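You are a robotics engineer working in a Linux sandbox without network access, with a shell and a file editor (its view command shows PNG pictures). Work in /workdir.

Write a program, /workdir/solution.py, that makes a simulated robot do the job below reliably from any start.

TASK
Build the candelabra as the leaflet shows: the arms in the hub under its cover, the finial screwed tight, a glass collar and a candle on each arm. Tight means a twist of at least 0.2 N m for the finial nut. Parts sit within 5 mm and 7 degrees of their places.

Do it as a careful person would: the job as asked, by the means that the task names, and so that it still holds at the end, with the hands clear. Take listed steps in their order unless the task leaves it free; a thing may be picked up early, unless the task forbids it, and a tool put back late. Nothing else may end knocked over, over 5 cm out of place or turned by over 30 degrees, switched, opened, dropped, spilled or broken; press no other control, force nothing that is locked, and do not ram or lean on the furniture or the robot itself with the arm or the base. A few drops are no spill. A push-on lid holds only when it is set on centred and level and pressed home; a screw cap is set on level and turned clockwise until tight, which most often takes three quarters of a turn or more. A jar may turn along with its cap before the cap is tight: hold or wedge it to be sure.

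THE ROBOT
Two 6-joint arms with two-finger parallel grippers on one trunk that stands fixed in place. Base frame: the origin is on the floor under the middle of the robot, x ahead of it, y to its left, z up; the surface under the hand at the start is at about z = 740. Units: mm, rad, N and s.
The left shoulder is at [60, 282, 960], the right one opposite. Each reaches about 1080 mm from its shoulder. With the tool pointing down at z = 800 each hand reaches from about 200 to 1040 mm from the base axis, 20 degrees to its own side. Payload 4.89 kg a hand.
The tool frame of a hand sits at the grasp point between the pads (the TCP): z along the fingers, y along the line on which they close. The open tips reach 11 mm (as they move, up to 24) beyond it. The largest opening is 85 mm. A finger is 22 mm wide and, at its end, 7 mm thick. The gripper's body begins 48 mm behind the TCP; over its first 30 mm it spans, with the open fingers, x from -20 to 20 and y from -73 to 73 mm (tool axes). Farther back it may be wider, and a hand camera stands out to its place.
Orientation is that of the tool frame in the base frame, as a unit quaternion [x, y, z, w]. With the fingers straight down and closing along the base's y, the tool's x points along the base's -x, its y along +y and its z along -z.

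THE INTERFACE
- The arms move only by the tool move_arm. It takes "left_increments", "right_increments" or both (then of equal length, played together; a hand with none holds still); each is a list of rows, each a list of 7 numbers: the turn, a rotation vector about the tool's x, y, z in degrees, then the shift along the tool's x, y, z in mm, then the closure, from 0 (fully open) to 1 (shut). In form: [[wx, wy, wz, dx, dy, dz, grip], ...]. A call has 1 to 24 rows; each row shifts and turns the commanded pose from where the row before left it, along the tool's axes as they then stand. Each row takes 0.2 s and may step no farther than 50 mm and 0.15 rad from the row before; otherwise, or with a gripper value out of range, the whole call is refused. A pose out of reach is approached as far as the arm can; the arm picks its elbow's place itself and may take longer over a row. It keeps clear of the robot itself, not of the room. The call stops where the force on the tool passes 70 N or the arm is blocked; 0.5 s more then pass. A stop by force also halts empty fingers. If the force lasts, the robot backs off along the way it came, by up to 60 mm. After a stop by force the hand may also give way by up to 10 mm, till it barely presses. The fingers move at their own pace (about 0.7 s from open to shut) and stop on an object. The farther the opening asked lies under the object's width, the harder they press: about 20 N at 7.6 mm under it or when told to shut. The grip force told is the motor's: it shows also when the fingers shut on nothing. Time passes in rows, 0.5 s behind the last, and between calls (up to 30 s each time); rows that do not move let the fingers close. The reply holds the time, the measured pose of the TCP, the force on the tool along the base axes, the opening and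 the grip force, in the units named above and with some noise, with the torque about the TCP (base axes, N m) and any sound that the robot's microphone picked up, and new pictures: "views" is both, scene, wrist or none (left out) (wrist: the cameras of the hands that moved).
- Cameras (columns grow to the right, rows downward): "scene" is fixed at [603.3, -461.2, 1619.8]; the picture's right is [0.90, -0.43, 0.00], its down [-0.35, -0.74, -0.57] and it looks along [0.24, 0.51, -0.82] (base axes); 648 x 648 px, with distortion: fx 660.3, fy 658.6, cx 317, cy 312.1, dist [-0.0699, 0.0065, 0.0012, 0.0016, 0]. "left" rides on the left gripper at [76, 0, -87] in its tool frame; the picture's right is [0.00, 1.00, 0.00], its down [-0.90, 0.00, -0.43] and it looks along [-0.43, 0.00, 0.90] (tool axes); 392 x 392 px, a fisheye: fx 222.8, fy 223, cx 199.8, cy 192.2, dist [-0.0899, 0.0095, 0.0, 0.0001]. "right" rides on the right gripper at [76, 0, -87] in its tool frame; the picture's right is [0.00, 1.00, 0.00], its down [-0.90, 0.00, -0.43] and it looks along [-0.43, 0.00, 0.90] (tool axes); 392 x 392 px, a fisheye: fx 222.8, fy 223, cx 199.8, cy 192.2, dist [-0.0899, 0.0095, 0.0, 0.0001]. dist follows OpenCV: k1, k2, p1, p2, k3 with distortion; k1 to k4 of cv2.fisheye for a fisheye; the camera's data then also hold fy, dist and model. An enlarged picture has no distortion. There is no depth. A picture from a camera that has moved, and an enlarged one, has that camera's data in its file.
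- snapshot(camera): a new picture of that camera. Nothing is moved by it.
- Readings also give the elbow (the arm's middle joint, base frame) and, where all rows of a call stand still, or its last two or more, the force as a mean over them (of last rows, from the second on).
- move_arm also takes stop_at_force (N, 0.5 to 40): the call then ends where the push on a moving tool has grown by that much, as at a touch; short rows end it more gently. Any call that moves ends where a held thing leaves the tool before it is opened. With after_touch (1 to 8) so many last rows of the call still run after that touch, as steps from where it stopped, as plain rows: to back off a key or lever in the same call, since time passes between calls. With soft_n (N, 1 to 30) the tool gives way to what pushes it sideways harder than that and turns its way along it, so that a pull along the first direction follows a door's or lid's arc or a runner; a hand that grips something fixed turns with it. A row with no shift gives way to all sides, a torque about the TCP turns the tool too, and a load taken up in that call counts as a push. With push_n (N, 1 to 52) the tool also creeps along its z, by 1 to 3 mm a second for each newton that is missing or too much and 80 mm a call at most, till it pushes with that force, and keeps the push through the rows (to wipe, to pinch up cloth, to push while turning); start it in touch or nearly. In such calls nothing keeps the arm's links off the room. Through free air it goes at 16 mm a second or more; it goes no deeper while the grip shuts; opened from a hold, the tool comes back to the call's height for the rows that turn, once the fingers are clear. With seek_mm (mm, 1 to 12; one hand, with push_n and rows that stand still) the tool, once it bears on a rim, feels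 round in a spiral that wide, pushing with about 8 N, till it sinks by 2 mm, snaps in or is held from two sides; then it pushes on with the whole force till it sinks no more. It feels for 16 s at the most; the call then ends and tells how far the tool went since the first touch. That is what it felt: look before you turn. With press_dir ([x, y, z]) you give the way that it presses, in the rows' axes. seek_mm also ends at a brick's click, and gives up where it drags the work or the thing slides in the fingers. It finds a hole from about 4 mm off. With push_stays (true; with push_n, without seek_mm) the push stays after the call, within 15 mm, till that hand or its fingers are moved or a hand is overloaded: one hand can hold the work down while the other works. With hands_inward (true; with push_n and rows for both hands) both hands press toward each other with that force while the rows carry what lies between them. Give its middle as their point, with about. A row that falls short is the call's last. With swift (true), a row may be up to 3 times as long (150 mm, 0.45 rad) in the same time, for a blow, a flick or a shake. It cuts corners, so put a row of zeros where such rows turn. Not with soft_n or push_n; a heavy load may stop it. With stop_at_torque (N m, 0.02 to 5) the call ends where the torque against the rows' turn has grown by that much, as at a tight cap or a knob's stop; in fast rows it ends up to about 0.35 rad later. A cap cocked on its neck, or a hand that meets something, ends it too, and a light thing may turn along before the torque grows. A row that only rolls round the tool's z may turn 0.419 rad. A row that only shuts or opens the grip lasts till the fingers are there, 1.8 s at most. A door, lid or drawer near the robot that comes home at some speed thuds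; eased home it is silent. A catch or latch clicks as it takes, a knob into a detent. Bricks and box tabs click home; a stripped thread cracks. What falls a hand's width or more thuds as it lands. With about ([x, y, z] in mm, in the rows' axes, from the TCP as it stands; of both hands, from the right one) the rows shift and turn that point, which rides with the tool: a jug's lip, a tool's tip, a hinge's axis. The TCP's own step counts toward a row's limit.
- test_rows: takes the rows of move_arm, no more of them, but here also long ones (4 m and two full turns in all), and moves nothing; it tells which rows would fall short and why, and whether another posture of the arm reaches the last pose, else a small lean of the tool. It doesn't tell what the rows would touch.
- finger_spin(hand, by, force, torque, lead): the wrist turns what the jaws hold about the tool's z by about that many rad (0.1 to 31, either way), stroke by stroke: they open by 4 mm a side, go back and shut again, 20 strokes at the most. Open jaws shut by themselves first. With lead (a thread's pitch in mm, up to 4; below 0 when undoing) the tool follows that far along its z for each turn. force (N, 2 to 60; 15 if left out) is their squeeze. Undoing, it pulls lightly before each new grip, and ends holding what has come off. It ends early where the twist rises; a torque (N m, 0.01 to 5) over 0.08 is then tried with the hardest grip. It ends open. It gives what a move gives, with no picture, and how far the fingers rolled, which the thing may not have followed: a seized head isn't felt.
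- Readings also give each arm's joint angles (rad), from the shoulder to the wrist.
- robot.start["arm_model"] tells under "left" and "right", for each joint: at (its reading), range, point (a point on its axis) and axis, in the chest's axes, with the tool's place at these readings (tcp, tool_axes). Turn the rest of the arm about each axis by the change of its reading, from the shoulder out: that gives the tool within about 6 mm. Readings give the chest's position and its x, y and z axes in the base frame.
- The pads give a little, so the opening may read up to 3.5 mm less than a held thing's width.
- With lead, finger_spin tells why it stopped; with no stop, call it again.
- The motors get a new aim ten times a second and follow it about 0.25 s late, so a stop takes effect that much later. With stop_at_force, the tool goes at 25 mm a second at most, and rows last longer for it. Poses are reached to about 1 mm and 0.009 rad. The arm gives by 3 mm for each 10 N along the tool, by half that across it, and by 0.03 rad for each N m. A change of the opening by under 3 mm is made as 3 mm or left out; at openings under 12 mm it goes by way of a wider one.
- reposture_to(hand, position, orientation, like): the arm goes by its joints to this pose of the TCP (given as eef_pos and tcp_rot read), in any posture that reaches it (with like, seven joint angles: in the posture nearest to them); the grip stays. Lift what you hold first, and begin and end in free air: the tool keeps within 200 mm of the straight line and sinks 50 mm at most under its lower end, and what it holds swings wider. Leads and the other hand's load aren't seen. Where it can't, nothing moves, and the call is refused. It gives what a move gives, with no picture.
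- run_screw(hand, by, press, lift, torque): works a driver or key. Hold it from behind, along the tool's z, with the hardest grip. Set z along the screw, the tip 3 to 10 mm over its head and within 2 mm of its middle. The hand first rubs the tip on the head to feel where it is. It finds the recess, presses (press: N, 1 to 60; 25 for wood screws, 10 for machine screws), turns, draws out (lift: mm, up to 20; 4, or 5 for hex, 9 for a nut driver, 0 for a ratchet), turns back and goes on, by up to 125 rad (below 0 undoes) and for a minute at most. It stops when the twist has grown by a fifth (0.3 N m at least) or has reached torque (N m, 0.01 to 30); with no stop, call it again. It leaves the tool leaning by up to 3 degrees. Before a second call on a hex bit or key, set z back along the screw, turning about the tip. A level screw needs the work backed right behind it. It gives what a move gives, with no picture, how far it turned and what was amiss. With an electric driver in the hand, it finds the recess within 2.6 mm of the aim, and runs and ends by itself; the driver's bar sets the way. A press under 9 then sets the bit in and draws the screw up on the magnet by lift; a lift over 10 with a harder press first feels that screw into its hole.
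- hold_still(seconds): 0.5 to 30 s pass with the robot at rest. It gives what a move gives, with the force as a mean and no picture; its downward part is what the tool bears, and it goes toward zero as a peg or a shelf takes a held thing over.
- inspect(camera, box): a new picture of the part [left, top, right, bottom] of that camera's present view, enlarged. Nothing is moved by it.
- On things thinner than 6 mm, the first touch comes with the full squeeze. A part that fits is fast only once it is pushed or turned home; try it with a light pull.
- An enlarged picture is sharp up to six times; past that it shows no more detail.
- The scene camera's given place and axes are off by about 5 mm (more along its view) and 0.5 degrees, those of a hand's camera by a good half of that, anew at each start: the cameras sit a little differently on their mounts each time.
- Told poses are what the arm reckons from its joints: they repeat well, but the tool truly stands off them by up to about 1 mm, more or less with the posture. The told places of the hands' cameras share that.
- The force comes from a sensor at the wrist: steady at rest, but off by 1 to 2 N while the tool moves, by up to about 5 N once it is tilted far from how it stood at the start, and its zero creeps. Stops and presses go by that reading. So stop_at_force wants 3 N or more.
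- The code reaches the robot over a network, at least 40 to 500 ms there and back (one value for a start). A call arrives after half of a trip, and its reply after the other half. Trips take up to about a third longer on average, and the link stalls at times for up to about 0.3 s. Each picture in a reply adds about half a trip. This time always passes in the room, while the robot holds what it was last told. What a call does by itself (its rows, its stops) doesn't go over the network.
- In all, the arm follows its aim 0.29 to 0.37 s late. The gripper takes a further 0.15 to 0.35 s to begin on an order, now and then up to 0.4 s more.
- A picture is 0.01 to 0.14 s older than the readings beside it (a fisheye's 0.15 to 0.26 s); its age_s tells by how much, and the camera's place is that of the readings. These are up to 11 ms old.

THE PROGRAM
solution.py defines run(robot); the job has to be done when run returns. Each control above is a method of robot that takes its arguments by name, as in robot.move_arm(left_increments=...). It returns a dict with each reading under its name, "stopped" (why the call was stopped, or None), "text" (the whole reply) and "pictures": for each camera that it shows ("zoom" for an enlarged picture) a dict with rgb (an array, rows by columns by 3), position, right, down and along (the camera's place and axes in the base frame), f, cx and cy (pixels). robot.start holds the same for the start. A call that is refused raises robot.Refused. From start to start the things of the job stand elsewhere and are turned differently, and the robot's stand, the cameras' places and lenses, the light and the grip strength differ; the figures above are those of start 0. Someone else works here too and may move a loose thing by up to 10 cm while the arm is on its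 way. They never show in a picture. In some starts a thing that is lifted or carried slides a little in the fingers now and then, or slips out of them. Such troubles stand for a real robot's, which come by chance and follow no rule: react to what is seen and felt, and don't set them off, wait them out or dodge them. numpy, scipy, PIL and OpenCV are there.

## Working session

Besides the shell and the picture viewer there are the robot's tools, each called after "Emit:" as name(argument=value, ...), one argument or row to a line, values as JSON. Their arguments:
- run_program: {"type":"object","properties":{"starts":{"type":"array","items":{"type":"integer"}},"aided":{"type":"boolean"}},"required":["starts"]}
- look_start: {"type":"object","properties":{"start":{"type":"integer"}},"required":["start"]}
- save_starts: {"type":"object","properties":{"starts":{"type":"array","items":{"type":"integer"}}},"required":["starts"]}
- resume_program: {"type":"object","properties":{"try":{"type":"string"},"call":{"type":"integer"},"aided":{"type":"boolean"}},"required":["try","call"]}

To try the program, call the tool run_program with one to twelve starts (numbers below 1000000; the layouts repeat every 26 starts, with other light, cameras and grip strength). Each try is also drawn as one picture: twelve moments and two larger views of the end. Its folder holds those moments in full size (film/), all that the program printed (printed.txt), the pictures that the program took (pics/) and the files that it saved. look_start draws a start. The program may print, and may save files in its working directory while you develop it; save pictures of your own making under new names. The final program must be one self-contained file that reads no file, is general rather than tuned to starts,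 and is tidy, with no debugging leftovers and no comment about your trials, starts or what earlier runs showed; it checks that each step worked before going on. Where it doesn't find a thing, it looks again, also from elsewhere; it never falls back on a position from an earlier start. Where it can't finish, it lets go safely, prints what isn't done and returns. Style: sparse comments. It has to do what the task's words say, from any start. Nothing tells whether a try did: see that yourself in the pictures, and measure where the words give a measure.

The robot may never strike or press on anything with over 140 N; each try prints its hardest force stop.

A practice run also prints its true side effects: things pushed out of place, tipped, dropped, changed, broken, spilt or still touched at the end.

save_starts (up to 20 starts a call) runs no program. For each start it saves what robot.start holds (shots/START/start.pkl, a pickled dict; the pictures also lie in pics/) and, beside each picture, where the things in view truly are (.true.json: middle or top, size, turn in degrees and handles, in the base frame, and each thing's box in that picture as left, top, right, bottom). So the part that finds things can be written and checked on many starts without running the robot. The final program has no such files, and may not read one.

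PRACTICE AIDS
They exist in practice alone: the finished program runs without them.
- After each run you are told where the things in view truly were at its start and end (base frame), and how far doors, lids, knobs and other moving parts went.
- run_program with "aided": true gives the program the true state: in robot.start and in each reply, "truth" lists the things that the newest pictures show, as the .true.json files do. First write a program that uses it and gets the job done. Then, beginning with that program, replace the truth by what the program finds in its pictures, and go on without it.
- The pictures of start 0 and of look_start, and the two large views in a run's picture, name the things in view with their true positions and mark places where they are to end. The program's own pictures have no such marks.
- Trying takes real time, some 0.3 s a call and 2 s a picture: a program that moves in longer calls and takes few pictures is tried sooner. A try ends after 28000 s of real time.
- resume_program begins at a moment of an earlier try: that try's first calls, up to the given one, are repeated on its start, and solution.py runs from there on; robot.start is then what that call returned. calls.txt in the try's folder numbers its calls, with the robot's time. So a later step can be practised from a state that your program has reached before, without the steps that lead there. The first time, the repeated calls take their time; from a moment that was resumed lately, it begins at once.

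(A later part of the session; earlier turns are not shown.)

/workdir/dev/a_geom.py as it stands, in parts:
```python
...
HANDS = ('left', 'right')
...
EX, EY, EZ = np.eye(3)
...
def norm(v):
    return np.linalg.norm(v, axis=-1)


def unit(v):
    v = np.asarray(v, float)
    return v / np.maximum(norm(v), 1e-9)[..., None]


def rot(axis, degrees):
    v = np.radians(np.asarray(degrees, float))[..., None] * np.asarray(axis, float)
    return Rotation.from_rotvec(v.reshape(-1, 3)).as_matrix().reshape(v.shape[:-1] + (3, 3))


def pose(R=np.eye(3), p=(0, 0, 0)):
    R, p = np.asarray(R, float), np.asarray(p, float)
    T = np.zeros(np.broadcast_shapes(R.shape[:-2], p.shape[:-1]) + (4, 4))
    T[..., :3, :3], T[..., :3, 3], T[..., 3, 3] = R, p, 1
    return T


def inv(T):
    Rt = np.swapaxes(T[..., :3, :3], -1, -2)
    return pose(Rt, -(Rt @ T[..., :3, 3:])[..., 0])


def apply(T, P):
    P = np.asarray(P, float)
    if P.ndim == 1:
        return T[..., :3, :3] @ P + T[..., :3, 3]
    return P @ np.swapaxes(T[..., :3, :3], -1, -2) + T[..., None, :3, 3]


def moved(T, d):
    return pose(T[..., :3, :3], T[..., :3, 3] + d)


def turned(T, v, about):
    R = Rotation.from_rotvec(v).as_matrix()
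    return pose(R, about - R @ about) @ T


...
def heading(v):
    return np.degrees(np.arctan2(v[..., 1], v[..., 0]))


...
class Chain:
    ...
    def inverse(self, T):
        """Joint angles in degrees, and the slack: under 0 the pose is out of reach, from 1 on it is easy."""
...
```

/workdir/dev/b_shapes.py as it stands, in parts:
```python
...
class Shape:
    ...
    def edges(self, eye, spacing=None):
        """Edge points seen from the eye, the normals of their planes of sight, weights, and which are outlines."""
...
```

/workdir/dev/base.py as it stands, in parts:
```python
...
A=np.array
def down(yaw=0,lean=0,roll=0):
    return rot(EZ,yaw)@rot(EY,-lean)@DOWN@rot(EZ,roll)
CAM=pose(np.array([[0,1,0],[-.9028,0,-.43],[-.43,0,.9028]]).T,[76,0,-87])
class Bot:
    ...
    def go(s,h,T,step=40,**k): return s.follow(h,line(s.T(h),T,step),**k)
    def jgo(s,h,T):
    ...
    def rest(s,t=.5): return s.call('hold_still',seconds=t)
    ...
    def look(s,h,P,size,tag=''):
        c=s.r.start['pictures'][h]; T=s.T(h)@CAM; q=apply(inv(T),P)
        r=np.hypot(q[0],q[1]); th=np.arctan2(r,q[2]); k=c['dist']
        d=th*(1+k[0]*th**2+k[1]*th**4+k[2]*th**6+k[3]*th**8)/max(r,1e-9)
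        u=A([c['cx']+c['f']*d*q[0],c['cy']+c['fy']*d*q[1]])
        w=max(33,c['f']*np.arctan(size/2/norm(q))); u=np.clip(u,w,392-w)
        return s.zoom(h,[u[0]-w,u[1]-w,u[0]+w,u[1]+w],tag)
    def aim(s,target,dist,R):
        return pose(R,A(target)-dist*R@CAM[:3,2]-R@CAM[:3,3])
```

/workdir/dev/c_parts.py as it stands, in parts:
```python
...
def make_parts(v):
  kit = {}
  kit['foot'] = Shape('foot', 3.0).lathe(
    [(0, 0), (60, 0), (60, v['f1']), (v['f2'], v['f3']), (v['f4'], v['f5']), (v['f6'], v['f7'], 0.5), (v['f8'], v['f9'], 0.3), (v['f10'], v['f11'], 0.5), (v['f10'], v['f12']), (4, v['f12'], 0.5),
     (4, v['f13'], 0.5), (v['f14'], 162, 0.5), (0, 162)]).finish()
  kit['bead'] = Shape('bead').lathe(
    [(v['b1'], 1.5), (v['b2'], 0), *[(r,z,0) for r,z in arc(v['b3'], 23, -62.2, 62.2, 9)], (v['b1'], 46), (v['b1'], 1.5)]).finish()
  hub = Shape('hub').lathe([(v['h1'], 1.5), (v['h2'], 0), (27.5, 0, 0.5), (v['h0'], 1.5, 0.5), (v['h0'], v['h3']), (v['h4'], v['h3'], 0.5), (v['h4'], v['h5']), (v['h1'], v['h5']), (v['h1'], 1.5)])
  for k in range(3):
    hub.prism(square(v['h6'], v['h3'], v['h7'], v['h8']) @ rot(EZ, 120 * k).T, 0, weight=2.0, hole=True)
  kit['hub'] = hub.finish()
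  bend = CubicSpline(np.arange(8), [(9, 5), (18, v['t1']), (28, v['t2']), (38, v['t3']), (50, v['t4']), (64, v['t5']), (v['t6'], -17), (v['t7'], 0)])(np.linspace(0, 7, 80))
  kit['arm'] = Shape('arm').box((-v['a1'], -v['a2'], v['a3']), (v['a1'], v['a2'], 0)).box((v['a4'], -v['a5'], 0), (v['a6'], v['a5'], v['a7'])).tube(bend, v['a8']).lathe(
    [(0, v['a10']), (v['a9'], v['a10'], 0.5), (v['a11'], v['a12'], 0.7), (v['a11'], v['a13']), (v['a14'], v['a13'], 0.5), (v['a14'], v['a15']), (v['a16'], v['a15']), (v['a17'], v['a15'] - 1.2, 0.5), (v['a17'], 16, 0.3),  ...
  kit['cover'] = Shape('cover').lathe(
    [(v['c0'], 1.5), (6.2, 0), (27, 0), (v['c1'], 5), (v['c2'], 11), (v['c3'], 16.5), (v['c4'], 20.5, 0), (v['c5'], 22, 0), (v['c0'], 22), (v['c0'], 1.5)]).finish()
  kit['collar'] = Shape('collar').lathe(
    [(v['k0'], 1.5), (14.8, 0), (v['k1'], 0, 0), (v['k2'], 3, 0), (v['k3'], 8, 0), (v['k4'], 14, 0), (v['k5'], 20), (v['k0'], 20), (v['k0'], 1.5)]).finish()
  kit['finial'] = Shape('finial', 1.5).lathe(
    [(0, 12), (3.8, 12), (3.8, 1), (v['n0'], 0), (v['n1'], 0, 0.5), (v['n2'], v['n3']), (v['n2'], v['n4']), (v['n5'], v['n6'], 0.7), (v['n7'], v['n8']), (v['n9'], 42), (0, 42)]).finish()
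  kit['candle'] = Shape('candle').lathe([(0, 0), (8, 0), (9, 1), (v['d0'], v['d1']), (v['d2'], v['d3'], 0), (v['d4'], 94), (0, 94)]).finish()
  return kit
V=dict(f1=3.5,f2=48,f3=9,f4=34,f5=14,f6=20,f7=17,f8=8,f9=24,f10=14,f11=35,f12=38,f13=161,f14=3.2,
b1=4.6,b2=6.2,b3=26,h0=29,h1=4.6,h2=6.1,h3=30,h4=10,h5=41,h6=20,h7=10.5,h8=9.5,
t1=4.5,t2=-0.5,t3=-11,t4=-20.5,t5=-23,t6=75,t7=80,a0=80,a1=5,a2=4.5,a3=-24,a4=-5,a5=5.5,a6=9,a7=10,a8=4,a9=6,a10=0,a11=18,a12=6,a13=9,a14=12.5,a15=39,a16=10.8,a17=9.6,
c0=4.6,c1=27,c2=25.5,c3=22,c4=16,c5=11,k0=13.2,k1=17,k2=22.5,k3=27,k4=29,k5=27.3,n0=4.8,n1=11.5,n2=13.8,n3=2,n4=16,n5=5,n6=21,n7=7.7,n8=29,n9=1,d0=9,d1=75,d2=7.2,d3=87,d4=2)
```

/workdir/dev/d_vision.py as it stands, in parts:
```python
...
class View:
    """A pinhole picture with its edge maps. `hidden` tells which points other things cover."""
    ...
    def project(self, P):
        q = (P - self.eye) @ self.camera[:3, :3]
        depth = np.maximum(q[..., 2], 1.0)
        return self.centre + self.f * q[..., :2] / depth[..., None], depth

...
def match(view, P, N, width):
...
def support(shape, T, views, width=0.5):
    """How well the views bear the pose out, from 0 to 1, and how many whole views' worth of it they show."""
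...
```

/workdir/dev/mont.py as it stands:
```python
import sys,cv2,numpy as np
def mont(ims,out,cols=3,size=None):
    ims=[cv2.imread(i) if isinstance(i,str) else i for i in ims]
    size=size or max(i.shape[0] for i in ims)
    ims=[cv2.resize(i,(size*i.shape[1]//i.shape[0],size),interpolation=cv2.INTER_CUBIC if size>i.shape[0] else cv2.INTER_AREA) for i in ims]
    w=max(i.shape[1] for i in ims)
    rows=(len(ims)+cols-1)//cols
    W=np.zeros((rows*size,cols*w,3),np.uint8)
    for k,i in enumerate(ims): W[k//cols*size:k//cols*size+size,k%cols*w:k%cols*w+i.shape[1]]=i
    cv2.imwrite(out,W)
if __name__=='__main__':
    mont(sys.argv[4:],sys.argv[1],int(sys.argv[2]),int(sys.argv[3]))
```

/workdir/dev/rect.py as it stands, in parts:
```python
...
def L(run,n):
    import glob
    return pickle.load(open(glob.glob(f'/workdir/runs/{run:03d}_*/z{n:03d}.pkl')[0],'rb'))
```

```bash
cd /workdir; cat > /tmp/a.py <<'EOF'
import sys,glob; sys.path.insert(0,'/workdir/dev')
from rect import *; from mont import mont
n=len(glob.glob('/workdir/runs/007*/z*.pkl'))
ims=[]
for i in range(n):
    p=L(7,i)
    f=[t['centre'] for t in p['truth'] if t['name']=='candelabra foot']
    if f: print(i,p['tag'],f,np.round(p['tools']['left'][:3,3]))
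    if p['tag'] in('finger','foot') and (i<4 or i>8): ims.append(p['rgb'][...,::-1])
mont(ims,'/workdir/m1.png',5,330)
EOF
python3 /tmp/a.py
```

```text
0 finger [[866.0, 149.0, 821.0]] [740. 380. 960.]
1 finger [[866.0, 149.0, 821.0]] [740. 380. 960.]
2 finger [[866.0, 149.0, 821.0]] [740. 380. 960.]
3 finger [[866.0, 149.0, 821.0]] [740. 380. 960.]
4 finger [[866.0, 149.0, 821.0]] [740. 380. 960.]
5 finger [[866.0, 149.0, 821.0]] [740. 380. 960.]
6 finger [[866.0, 149.0, 821.0]] [740. 380. 960.]
7 finger [[866.0, 149.0, 821.0]] [740. 380. 960.]
8 arm1 [[866.0, 149.0, 821.0]] [795. 462. 886.]
9 arm1 [[866.0, 149.0, 821.0]] [771. 480. 882.]
10 arm1 [[866.0, 149.0, 821.0]] [716. 448. 860.]
11 arm1 [[866.0, 149.0, 821.0]] [790. 452. 888.]
12 arm1 [[866.0, 149.0, 821.0]] [774. 422. 882.]
13 arm1 [[866.0, 149.0, 821.0]] [796. 440. 887.]
14 arm1 [[866.0, 149.0, 821.0]] [729. 399. 853.]
15 arm1 [[866.0, 149.0, 821.0]] [725. 499. 853.]
16 bead [[866.0, 149.0, 821.0]] [740. 301. 855.]
17 bead [[866.0, 149.0, 821.0]] [731. 316. 853.]
18 bead [[866.0, 149.0, 821.0]] [744. 295. 855.]
19 bead [[866.0, 149.0, 821.0]] [725. 281. 853.]
20 bead [[866.0, 149.0, 821.0]] [739. 292. 855.]
21 hub [[866.0, 149.0, 821.0]] [897. 307. 854.]
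22 hub [[866.0, 149.0, 821.0]] [887. 322. 851.]
23 hub [[866.0, 149.0, 821.0]] [902. 302. 853.]
24 hub [[866.0, 149.0, 821.0]] [882. 286. 851.]
25 hub [[866.0, 149.0, 821.0]] [896. 298. 853.]
26 arm0 [[866.0, 149.0, 821.0]] [637. 442. 859.]
27 arm0 [[866.0, 149.0, 821.0]] [614. 460. 854.]
28 arm0 [[866.0, 149.0, 821.0]] [632. 431. 860.]
29 arm0 [[866.0, 149.0, 821.0]] [616. 402. 855.]
30 arm0 [[866.0, 149.0, 821.0]] [637. 420. 858.]
31 foot [[866.0, 149.0, 821.0]] [857. 233. 992.]
32 foot [[773.0, 155.0, 821.0]] [726. 197. 942.]
33 foot [[773.0, 155.0, 821.0]] [807.  89. 993.]
34 foot [[773.0, 155.0, 821.0]] [719.  90. 928.]
35 foot [[773.0, 155.0, 821.0]] [783. 284. 929.]
36 finial [[773.0, 155.0, 821.0]] [ 600.  400. 1050.]
37 finial [[773.0, 155.0, 821.0]] [ 600.  400. 1050.]
38 finial [[773.0, 155.0, 821.0]] [ 600.  400. 1050.]
39 candle [[773.0, 155.0, 821.0]] [ 600.  400. 1050.]
40 candle [[773.0, 155.0, 821.0]] [ 600.  400. 1050.]
41 candle [[773.0, 155.0, 821.0]] [ 600.  400. 1050.]
42 candle [[773.0, 155.0, 821.0]] [ 600.  400. 1050.]
43 candle [[773.0, 155.0, 821.0]] [ 600.  400. 1050.]
44 candle [[773.0, 155.0, 821.0]] [ 600.  400. 1050.]
45 candle [[773.0, 155.0, 821.0]] [ 600.  400. 1050.]
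```

View /workdir/m1.png

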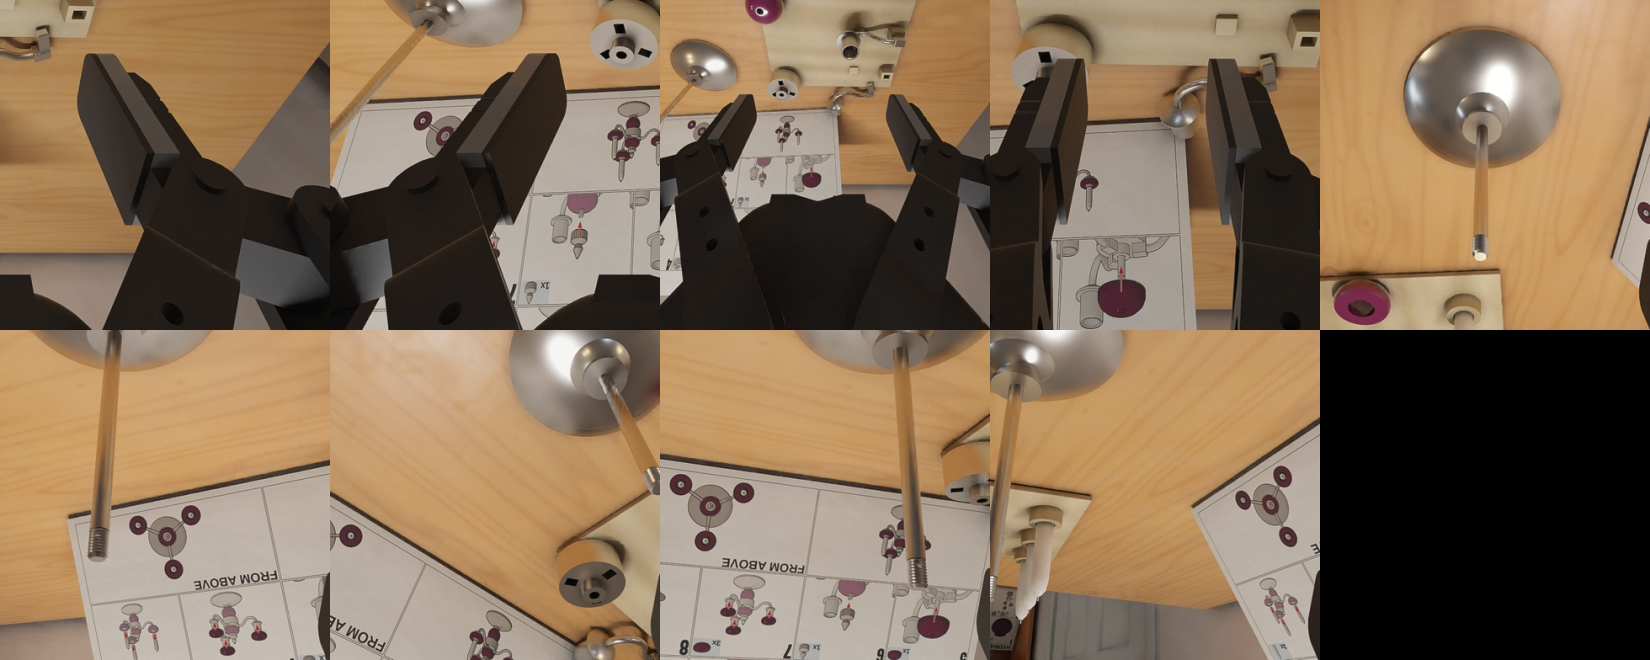

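```bash
cd /workdir; cat > dev/tools.py <<'EOF'
import sys,glob,pickle,time
sys.path.insert(0,'/workdir/dev')
from mont import mont
np.set_printoptions(precision=2,suppress=True,linewidth=170)
def loadrun(run): return [pickle.load(open(f,'rb')) for f in sorted(glob.glob(f'/workdir/runs/{run:03d}_*/z*.pkl'))]
def told(p):
    R=np.array([p['right'],p['down'],p['along']]).T
    return pose(Rotation.from_matrix(R).as_matrix(),p['position'])
def draw(view,items,scale=2,crop=None):
    im=cv2.resize(view.rgb[...,::-1],None,fx=scale,fy=scale,interpolation=cv2.INTER_CUBIC)
    U=[]
    for shape,T in items:
        P,N,w,o,_=view.edges(shape,T)
        uv=(view.project(P)[0]+.5)*scale-.5; U.append(uv)
        for u,oo in zip(uv,o): cv2.circle(im,(int(round(u[0])),int(round(u[1]))),1,(0,255,0) if oo else (255,255,0),-1)
    if crop and len(np.concatenate(U)):
        U=np.concatenate(U); c=(U.min(0)+U.max(0))/2; r=(U.max(0)-U.min(0)).max()/2*crop+5
        im=cv2.getRectSubPix(im,(int(2*r),int(2*r)),tuple(c))
    return im
EOF
cat > /tmp/b.py <<'EOF'
for f in ('a_geom','b_shapes','c_parts','d_vision','tools'): exec(open(f'/workdir/dev/{f}.py').read())
t=time.time(); K=make_parts(V); print(time.time()-t)
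Z=loadrun(7)
def at(name,R,c): return pose(R,np.array(c)-R@K[name].middle)
init={'arm1':('arm',at('arm',rot(EZ,-91),[786,451,784])),'bead':('bead',at('bead',np.eye(3),[736,297,771])),'hub':('hub',at('hub',rot(EZ,-57),[893,303,768.5])),
'arm0':('arm',at('arm',rot(EZ,120)@rot(EX,-90),[628,431,756])),'finial':('finial',at('finial',rot(EZ,4)@rot(EY,90),[727,-262,761.5])),'candle':('candle',at('candle',np.eye(3),[886,-163,795]))}
def ba(hand,tags,K,T,M,its=6,widths=(1.5,1,.7,.5,.35,.35)):
    VS={g:[(p,View(p,told(p))) for p in Z if p['tag']==g] for g in tags}
    for w in widths:
      for _ in range(2):
        n=6*len(tags)+6; H=np.eye(n)*1e-2; b=np.zeros(n); H[-6:,-6:]=np.diag([1/.01**2]*3+[1/5**2]*3)
        for i,g in enumerate(tags):
            s=K[init[g][0]]; mid=apply(T[g],s.middle); H[6*i:6*i+3,6*i:6*i+3]+=np.eye(3)*50
            for p,v in VS[g]:
                v.camera=told(p)@M
                P,N,wt,_,_=v.edges(s,T[g]); off,tr,px,_=match(v,P,N,w)
                J=np.zeros((len(P),n)); J[:,6*i:6*i+6]=np.c_[np.cross(P-mid,N),N]
                Pc=apply(inv(v.camera),P); Nc=N@v.camera[:3,:3]
                J[:,-6:]=-np.c_[np.cross(Pc,Nc),Nc]
                ww=wt*tr/(.15+.25*w*w); H+=(J.T*ww)@J; b+=(J.T*ww)@off
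        x=np.linalg.solve(H,b)
        for i,g in enumerate(tags): T[g]=moved(turned(T[g],x[6*i:6*i+3],apply(T[g],K[init[g][0]].middle)),x[6*i+3:6*i+6])
        M=M@pose(Rotation.from_rotvec(x[-6:-3]).as_matrix(),x[-3:])
    for g in tags:
        for p,v in VS[g]: v.camera=told(p)@M
    return M,{g:[v for p,v in VS[g]] for g in tags}
if __name__=='__main__':
  T={g:init[g][1] for g in init}; ims=[]
  for hand,tags in (('left',['arm1','bead','hub','arm0']),('right',['finial','candle'])):
    t=time.time(); M,VS=ba(hand,tags,K,T,np.eye(4),widths=(4,3,3,2,2,1.5,1,.7,.5,.35,.35)); print(time.time()-t)
    print(hand,M[:3,3],np.degrees(Rotation.from_matrix(M[:3,:3]).as_rotvec()))
    for g in tags:
        s=K[init[g][0]]; print(g,apply(T[g],s.middle),T[g][:3,2],[round(support(s,T[g],[v])[0],2) for v in VS[g]])
        ims+=[draw(v,[(s,T[g])],crop=1.15) for v in VS[g][1:3]]
  mont(ims,'/workdir/m1.png',4,440)
EOF
python3 /tmp/b.py
```

```text
0.12320661544799805
2.4770963191986084
left [1.08 0.35 0.91] [-0.22  0.44 -0.8 ]
arm1 [785.25 450.49 782.97] [-0.   -0.01  1.  ] [np.float64(0.41), np.float64(0.34), np.float64(0.31), np.float64(0.44), np.float64(0.5), np.float64(0.45), np.float64(0.32), np.float64(0.27)]
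bead [735.07 296.9  770.02] [ 0.01 -0.    1.  ] [np.float64(0.57), np.float64(0.64), np.float64(0.6), np.float64(0.66), np.float64(0.56)]
hub [892.42 302.77 767.94] [ 0. -0.  1.] [np.float64(0.54), np.float64(0.55), np.float64(0.48), np.float64(0.55), np.float64(0.53)]
arm0 [626.82 430.79 754.65] [-0.86 -0.51 -0.02] [np.float64(0.32), np.float64(0.35), np.float64(0.28), np.float64(0.28), np.float64(0.31)]
0.45822811126708984
right [ -1.61 -13.44   8.13] [-2.75  0.11  0.05]
finial [ 726.34 -260.81  753.75] [1.   0.01 0.06] [np.float64(0.3), np.float64(0.33), np.float64(0.35)]
candle [ 886.41 -161.74  790.43] [0. 0. 1.] [np.float64(0.51), np.float64(0.4), np.float64(0.31), np.float64(0.3), np.float64(0.41), np.float64(0.33), np.float64(0.38)]
```

View /workdir/m1.png

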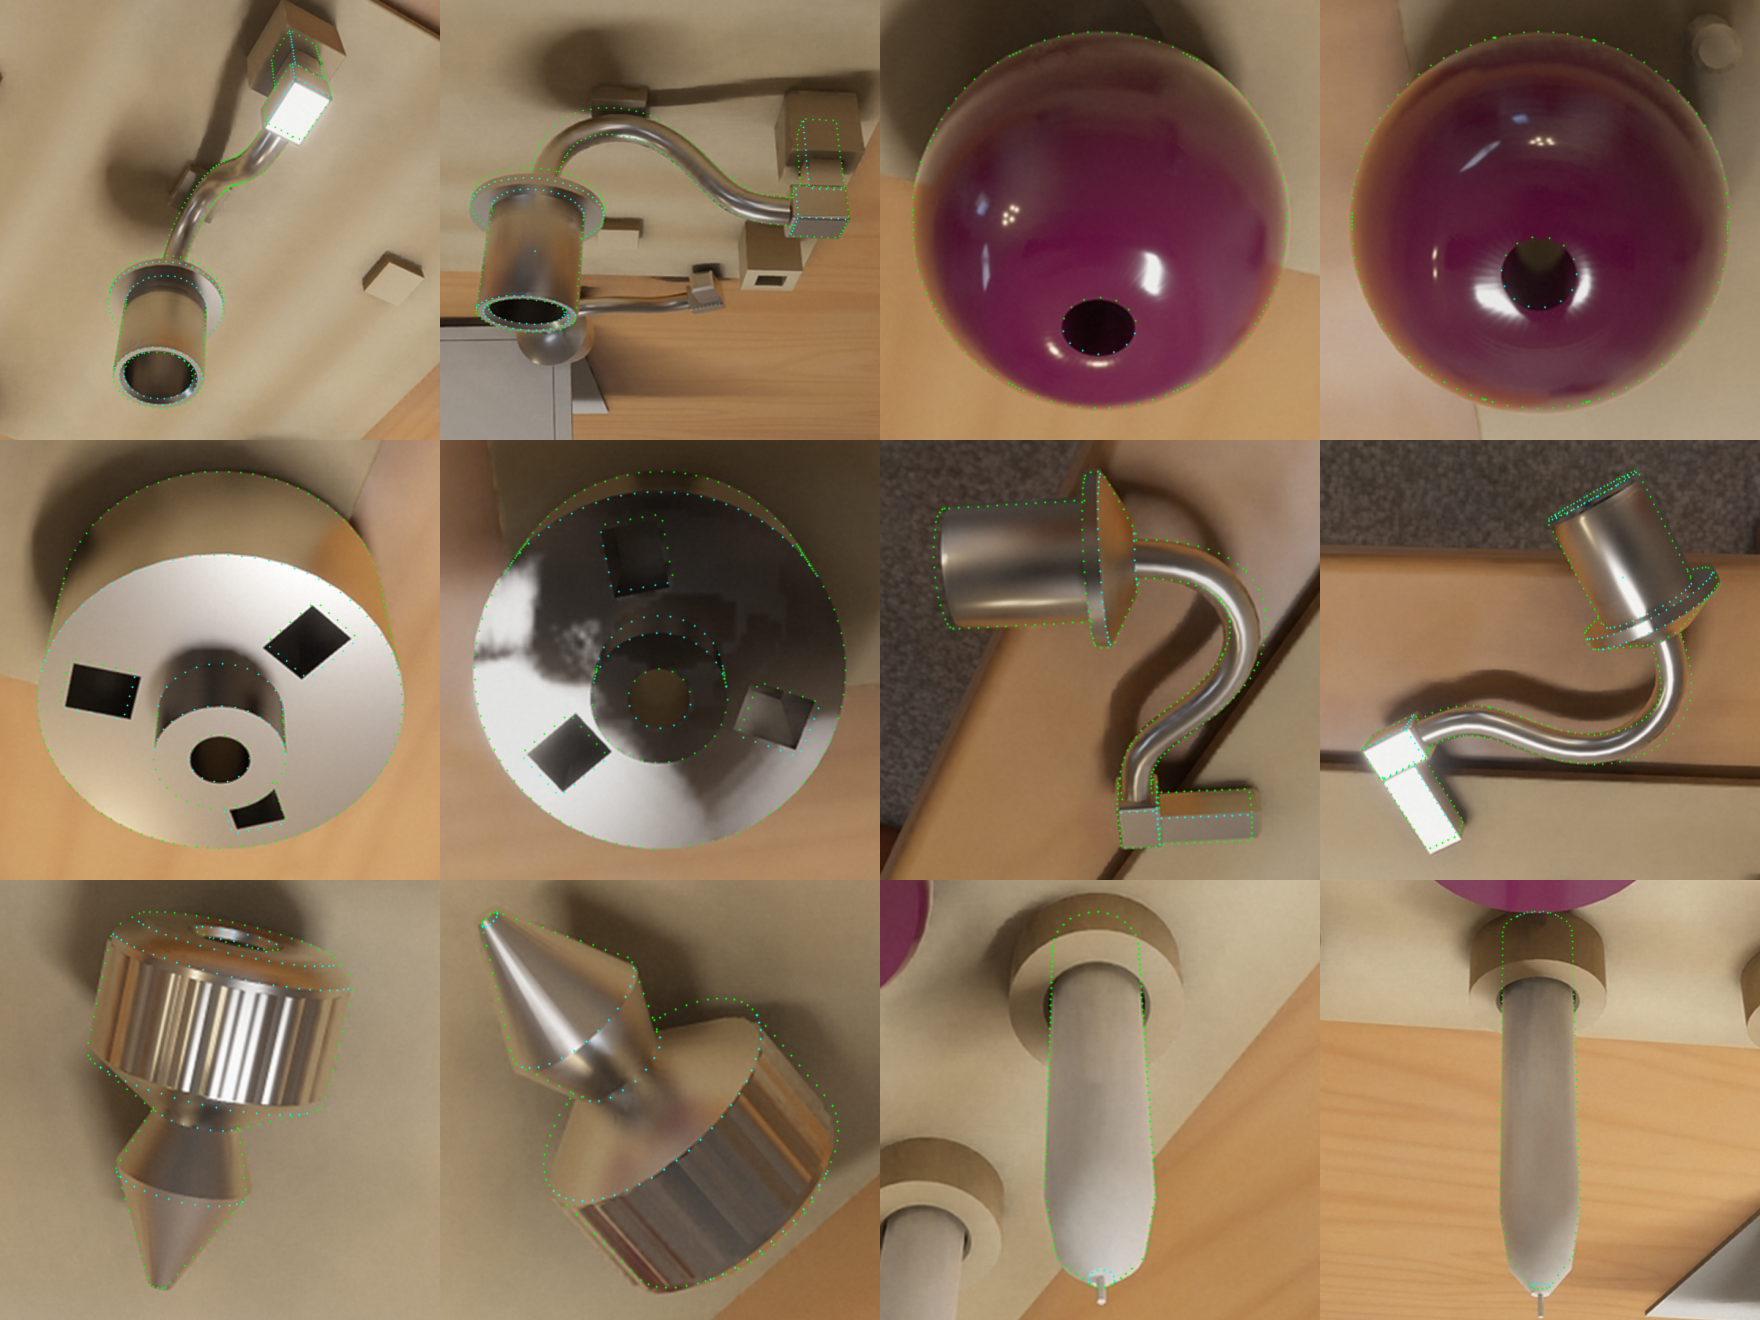

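```bash
cd /workdir; cat > dev/exp6.py <<'EOF'
def run(robot):
    b=Bot(robot)
    def orbit(h,P,size,tag,dist,zmin,opts=((-130,0),(-65,10),(0,35),(0,-10),(65,10),(130,0),(40,40),(-40,40))):
        P=A(P,float); n=0; base=heading(P-b.ch[h].base)
        for yaw,lean in opts:
            for d in range(dist,dist+200,10):
                T=b.aim(P,d,down(base+yaw,lean))
                if min(T[2,3],(T@CAM)[2,3]-30)>zmin: break
            if b.ch[h].inverse(T)[1]<0 or T[0,3]>930: continue
            b.go(h,moved(b.T(h),[0,0,40])); b.jgo(h,moved(T,[0,0,40])); b.go(h,T); b.rest(); b.look(h,P,size,tag); n+=1
        print(tag,n)
        b.go(h,moved(b.T(h),[0,0,40]))
    orbit('left',[866,149,821],210,'foot',260,945)
    orbit('left',[785,399,750],330,'boardL',330,930,((-60,10),(0,20),(60,10)))
    orbit('left',[1080,207,850],560,'leaflet',480,1000,((0,30),(20,40),(-20,30)))
    b.jgo('left',pose(down(0),[600,400,1050]))
    orbit('right',[657,-151,756],80,'cover',170,820); orbit('right',[727,-262,761],65,'finial',170,830);orbit('right',[769,-82,758],80,'collar',170,850)
    orbit('right',[803,-178,750],330,'boardR',330,930,((-60,10),(0,20),(60,10)))
EOF
cat dev/a_geom.py dev/base.py dev/exp6.py > solution.py
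```

```text
(no output)
```

Emit:
run_program(
  starts=[0],
  aided=true,
)

```text
start 0: the program ran to its end; ended at 248 s after 208 calls; force stops 0; side effects: none; picture: runs/008_start0/film.png
truly, at the start (base frame, mm): candelabra foot middle [866.0, 149.0, 821.0], turned -130.0 degrees; glass bead middle [736.0, 297.0, 771.0], turned -71.0 degrees; hub cover middle [657.0, -151.0, 756.0], turned 37.0 degrees; arm hub middle [893.0, 303.0, 769.0], turned -147.0 degrees; candelabra arm middle [628.0, 431.0, 756.0], turned 120.0 degrees; glass collar middle [769.0, -82.0, 758.0], turned 180.0 degrees; short candle middle [873.0, -89.0, 795.0], turned -80.0 degrees; candelabra arm middle [786.0, 451.0, 784.0], turned -91.0 degrees; glass collar middle [823.0, -183.0, 758.0], turned -94.0 degrees; short candle middle [886.0, -163.0, 795.0], turned -80.0 degrees; candelabra arm middle [940.0, 435.0, 755.0], turned -75.0 degrees; glass collar middle [818.0, -261.0, 758.0], turned -80.0 degrees; short candle middle [900.0, -237.0, 795.0], turned -80.0 degrees; finial nut middle [727.0, -262.0, 761.0], turned 56.0 degrees; parts board middle [803.0, -178.0, 752.0], turned -80.0 degrees; parts board middle [785.0, 399.0, 754.0], turned -91.0 degrees
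truly, at the end (base frame, mm): candelabra foot middle [866.0, 149.0, 821.0], turned -130.0 degrees; glass bead middle [736.0, 297.0, 771.0], turned -71.0 degrees; hub cover middle [657.0, -151.0, 756.0], turned 37.0 degrees; arm hub middle [893.0, 303.0, 769.0], turned -147.0 degrees; candelabra arm middle [628.0, 431.0, 756.0], turned 120.0 degrees; glass collar middle [769.0, -82.0, 758.0], turned 180.0 degrees; short candle middle [873.0, -89.0, 795.0], turned -80.0 degrees; candelabra arm middle [786.0, 451.0, 784.0], turned -91.0 degrees; glass collar middle [823.0, -183.0, 758.0], turned -94.0 degrees; short candle middle [886.0, -163.0, 795.0], turned -80.0 degrees; candelabra arm middle [940.0, 435.0, 755.0], turned -75.0 degrees; glass collar middle [818.0, -261.0, 758.0], turned -80.0 degrees; short candle middle [900.0, -237.0, 795.0], turned -80.0 degrees; finial nut middle [727.0, -262.0, 761.0], turned 56.0 degrees; parts board middle [803.0, -178.0, 752.0], turned -80.0 degrees; parts board middle [785.0, 399.0, 754.0], turned -91.0 degrees
SLACK -0.1920713816928037 [   7.8996418    67.42973305    3.572832     71.00256505   90.
 -140.68875466]
SLACK -0.19207138169280824 [ 11.49756809  67.42973305   3.572832    71.00256505  90.
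 122.90917163]
foot 7
boardL 3
leaflet 3
cover 8
finial 8
collar 8
boardR 3
```

```bash
cd /workdir; cat > /tmp/c.py <<'EOF'
src=open('/tmp/b.py').read().split("if __name__")[0]; exec(src)
import re,functools
Z=[p for p in Z if p['tag'] not in('foot','finial')]+loadrun(8)
init.update({'foot':('foot',pose(np.eye(3),[866,149,740])),'cover':('cover',at('cover',rot(EX,0),[657,-151,756])),'collar':('collar',at('collar',np.eye(3),[769,-82,758]))})
init['cover']=('cover',at('cover',rot(EY,-12),[657,-151,756]))
T={g:init[g][1] for g in init}; Ms={h:np.eye(4) for h in HANDS}
Field=functools.lru_cache(None)(lambda key,filled,_F=Field:_F(np.array(key),filled)); _Fc=Field
Field=lambda p,f:_Fc(tuple(map(tuple,np.round(np.array(p)/2)*2 if False else p)),f)
groups={'left':['arm1','bead','hub','arm0','foot'],'right':['finial','candle','cover','collar']}
pre={'foot':'f','bead':'b','hub':'h','arm':'at','cover':'c','collar':'k','finial':'n','candle':'d'}
# one-part builders
code=open('/workdir/dev/c_parts.py').read()
body=code.split('  kit = {}\n')[1].split('  return kit')[0]
chunks=re.split(r"(?<=finish\(\))\n",body)
import textwrap
def build(name,v):
    kit={}
    for c in chunks:
        if f"kit['{name}']" in c: exec(textwrap.dedent(c),{**globals(),'v':v,'kit':kit})
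    return kit[name]
def score(s,tags,VS,w):
    f=t=0
    for g in tags:
        for v in VS[g]:
            P,N,wt,_,_=v.edges(s,T[g]); f+=wt@match(v,P,N,w)[1]; t+=wt.sum()
    return f/t
for rnd,(w,steps) in enumerate([(.8,(1,.5)),(.5,(.5,.25)),(.3,(.3,.1))]):
  for hand,tags in groups.items():
    Ms[hand],VS=ba(hand,tags,K,T,Ms[hand],widths=(4,3,3,2,2,1.5,1,.7,.5,.35,.35) if rnd==0 else (.7,.5,.35,.35))
    M=Ms[hand]; print(hand,M[:3,3],np.degrees(Rotation.from_matrix(M[:3,:3]).as_rotvec()),flush=True)
    for name in {init[g][0] for g in tags}:
        tg=[g for g in tags if init[g][0]==name]; best=score(K[name],tg,VS,w); b0=best
        for k in [k for k in V if k[0] in pre[name]]:
            for st in steps:
                for sg in (1,-1):
                    imp=False
                    for _ in range(4):
                        v=dict(V); v[k]=round(V[k]+sg*st,2)
                        try: s=build(name,v); sc=score(s,tg,VS,w)
                        except Exception as e: break
                        if sc>best+.0004: best=sc;V.update(v);K[name]=s;imp=True
                        else: break
                    if imp: break
        _Fc.cache_clear()
        print(name,round(b0,3),round(best,3),{k:V[k] for k in V if k[0] in pre[name]} if rnd==2 else '',[apply(T[g],K[name].middle) for g in tg],flush=True)
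pickle.dump((V,T,Ms),open('/tmp/shape.pkl','wb'))
EOF
time python3 /tmp/c.py
```

```text
0.10999631881713867
left [ 2.01 -0.3   1.41] [-0.36  0.17 -0.14]
bead 0.665 0.685  [array([735.07, 296.9 , 769.59])]
foot 0.584 0.598  [array([866.04, 148.92, 822.11])]
arm 0.482 0.539  [array([785.25, 450.79, 783.2 ]), array([626.9 , 430.72, 753.85])]
hub 0.597 0.718  [array([892.42, 302.78, 767.47])]
right [-2.35 -1.49 -1.99] [ 0.02  0.28 -0.09]
collar 0.789 0.821  [array([769.52, -80.95, 759.08])]
candle 0.441 0.45  [array([ 886.41, -161.75,  796.63])]
cover 0.67 0.674  [array([ 657.1 , -149.8 ,  757.39])]
finial 0.433 0.457  [array([ 726.71, -260.79,  762.46])]
left [1.98 0.04 1.61] [-0.3   0.18 -0.15]
bead 0.595 0.625  [array([734.72, 297.08, 770.18])]
foot 0.544 0.544  [array([866.05, 148.92, 822.2 ])]
arm 0.471 0.497  [array([785.24, 450.66, 783.55]), array([626.72, 430.85, 754.6 ])]
hub 0.75 0.751  [array([892.42, 302.77, 768.  ])]
right [-2.24 -1.63 -1.99] [-0.    0.25 -0.18]
collar 0.794 0.812  [array([769.54, -80.95, 759.08])]
candle 0.432 0.437  [array([ 886.47, -161.74,  796.25])]
cover 0.618 0.65  [array([ 657.1 , -149.81,  757.26])]
finial 0.494 0.506  [array([ 726.61, -260.79,  762.51])]
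left [ 1.96 -0.04  1.64] [-0.32  0.19 -0.18]
bead 0.558 0.586 {'b1': 4.5, 'b2': 6.2, 'b3': 25.85} [array([735.  , 296.96, 769.92])]
foot 0.536 0.536 {'f1': 3.5, 'f2': 48, 'f3': 9, 'f4': 34, 'f5': 14, 'f6': 20, 'f7': 17, 'f8': 8.5, 'f9': 24, 'f10': 14, 'f11': 36, 'f12': 37.5, 'f13': 162, 'f14': 3.2} [array([866.06, 148.93, 822.25])]
arm 0.42 0.433 {'t1': 4.85, 't2': 0.5, 't3': -10.2, 't4': -19.0, 't5': -21, 't6': 73, 't7': 81, 'a0': 80, 'a1': 5, 'a2': 4.0, 'a3': -25.5, 'a4': -5, 'a5': 5.75, 'a6': 10.4, 'a7': 10.45, 'a8': 3.85, 'a9': 4.5, 'a10': -0.4, 'a11': 18.0, 'a12': 7.75, 'a13': 10.75, 'a14': 12.5, 'a15': 38.8, 'a16': 10.9, 'a17': 9.6} [array([785.22, 450.53, 783.31]), array([626.89, 431.02, 754.52])]
hub 0.719 0.72 {'h0': 29, 'h1': 4.5, 'h2': 6.1, 'h3': 29.5, 'h4': 10, 'h5': 40.75, 'h6': 19.1, 'h7': 10.5, 'h8': 8.5} [array([892.42, 302.77, 767.99])]
right [-2.3  -1.72 -2.31] [-0.03  0.27 -0.13]
collar 0.766 0.773 {'k0': 13.45, 'k1': 19.0, 'k2': 24.4, 'k3': 28.1, 'k4': 29.0, 'k5': 27.2} [array([769.52, -80.95, 759.13])]
candle 0.399 0.409 {'d0': 9.35, 'd1': 75.7, 'd2': 7.1, 'd3': 87.85, 'd4': 2.1} [array([ 886.45, -161.74,  796.29])]
cover 0.565 0.576 {'c0': 4.6, 'c1': 27.35, 'c2': 26.2, 'c3': 22.25, 'c4': 18.3, 'c5': 11} [array([ 657.11, -149.8 ,  757.19])]
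finial 0.452 0.462 {'n0': 5.4, 'n1': 10.75, 'n2': 13.8, 'n3': 2.25, 'n4': 15.4, 'n5': 5.15, 'n6': 21.3, 'n7': 8.05, 'n8': 28.5, 'n9': 1.6} [array([ 726.61, -260.73,  762.46])]
real	0m45.076s
user	0m44.728s
sys	0m0.612s
```

```bash
cd /workdir; cat > /tmp/d.py <<'EOF'
src=open('/tmp/b.py').read().split("if __name__")[0]; exec(src)
Z=[p for p in Z if p['tag'] not in('foot','finial')]+loadrun(8)
V,T,Ms=pickle.load(open('/tmp/shape.pkl','rb')); K=make_parts(V)
init.update({g:(g,None) for g in ('foot','cover','collar')})
groups={'left':['arm1','bead','hub','arm0','foot'],'right':['finial','candle','cover','collar']}
told0=told
def told1(p):
    C=told0(p); C[:3,3]=p['tools'][p['hand']][:3,3]+C[:3,:3]@CR.T@[76,0,-87]; return C
CR=np.array([[0,1,0],[-.9028,0,-.43],[-.43,0,.9028]]).T
for told in (told0,told1):
  for hand,tags in groups.items():
    M,VS=ba(hand,tags,K,T,Ms[hand],widths=(2,1.5,1,.7,.5,.35,.35,.3))
    print(hand,M[:3,3],np.degrees(Rotation.from_matrix(M[:3,:3]).as_rotvec()))
    for g in tags:
        s=K[init[g][0]]; c=apply(T[g],s.middle)
        dev=[]
        for v in VS[g]:
            F=fit(s,T[g],[v],(.7,.5,.3),prior=lambda X,m:(np.diag([1e4]*3+[0]*3),np.zeros(6))); d=apply(F,s.middle)-c; r=unit(c-v.eye); dev.append(norm(d-r*(d@r)))
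        print(' ',g,c,round(support(s,T[g],VS[g],.3)[0],3),np.array(dev))
for h in HANDS:
    D=np.array([told0(p)[:3,3]-told1(p)[:3,3] for p in Z if p['hand']==h]); print(h,D.mean(0),D.std(0))
ims=[]
for hand,tags in groups.items():
    M,VS=ba(hand,tags,K,T,Ms[hand],widths=(2,1.5,1,.7,.5,.35,.35,.3))
    for g in tags:
        if g in('arm0','foot','cover','finial','collar','arm1'): ims+=[draw(v,[(K[init[g][0]],T[g])],3,crop=1.1) for v in VS[g][2:4]]
mont(ims,'/workdir/m1.png',4,440)
EOF
time python3 /tmp/d.py
```

```text
0.09468960762023926
left [ 1.96 -0.1   1.68] [-0.33  0.18 -0.17]
  arm1 [785.21 450.5  783.32] 0.386 [0.03 0.14 0.16 0.14 0.14 0.04 0.09 0.18]
  bead [735.04 296.92 769.84] 0.537 [0.14 0.08 0.29 0.18 0.1 ]
  hub [892.42 302.77 767.93] 0.707 [0.09 0.13 0.08 0.18 0.14]
  arm0 [626.94 431.01 754.47] 0.386 [0.03 0.09 0.09 0.07 0.12]
  foot [866.06 148.92 822.28] 0.491 [0.06 0.04 0.11 0.15 0.26 0.23 0.24]
right [-2.3  -1.77 -2.16] [-0.04  0.27 -0.15]
  finial [ 726.6  -260.72  762.42] 0.42 [0.16 0.1  0.22 0.2  0.47 0.09 0.13 0.15]
  candle [ 886.46 -161.74  796.25] 0.389 [0.09 0.61 0.08 0.56 0.27 0.41 0.21]
  cover [ 657.09 -149.8   757.14] 0.529 [0.24 0.31 0.21 0.12 0.12 0.09 0.11 0.13]
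  collar [769.53 -80.95 759.16] 0.742 [0.14 0.09 0.03 0.14 0.09 0.31 0.17 0.05]
left [ 1.9  -0.53  1.53] [-0.38  0.17 -0.13]
  arm1 [785.57 450.83 784.34] 0.372 [0.17 0.31 0.21 0.22 0.12 0.04 0.18 0.15]
  bead [735.47 297.23 770.88] 0.503 [0.09 0.24 0.18 0.36 0.  ]
  hub [892.79 303.28 768.95] 0.71 [0.03 0.06 0.1  0.17 0.13]
  arm0 [627.25 431.47 755.79] 0.381 [0.13 0.2  0.08 0.08 0.31]
  foot [866.29 149.16 823.58] 0.494 [0.03 0.14 0.18 0.2  0.08 0.13 0.1 ]
right [-2.   -2.31 -2.09] [-0.08  0.15 -0.07]
  finial [ 726.65 -261.84  761.83] 0.416 [0.37 0.2  0.13 0.18 0.37 0.08 0.09 0.05]
  candle [ 886.45 -162.9   795.81] 0.372 [0.38 0.66 0.26 0.54 0.31 0.14 0.33]
  cover [ 656.96 -150.96  756.65] 0.519 [0.24 0.25 0.19 0.24 0.12 0.23 0.15 0.19]
  collar [769.51 -82.05 758.62] 0.73 [0.18 0.25 0.13 0.17 0.09 0.23 0.05 0.01]
left [-0.42 -0.43 -1.17] [0.21 0.25 0.16]
right [-0.    1.04  0.19] [0.22 0.23 0.16]
real	0m10.796s
user	0m10.835s
sys	0m0.276s
```

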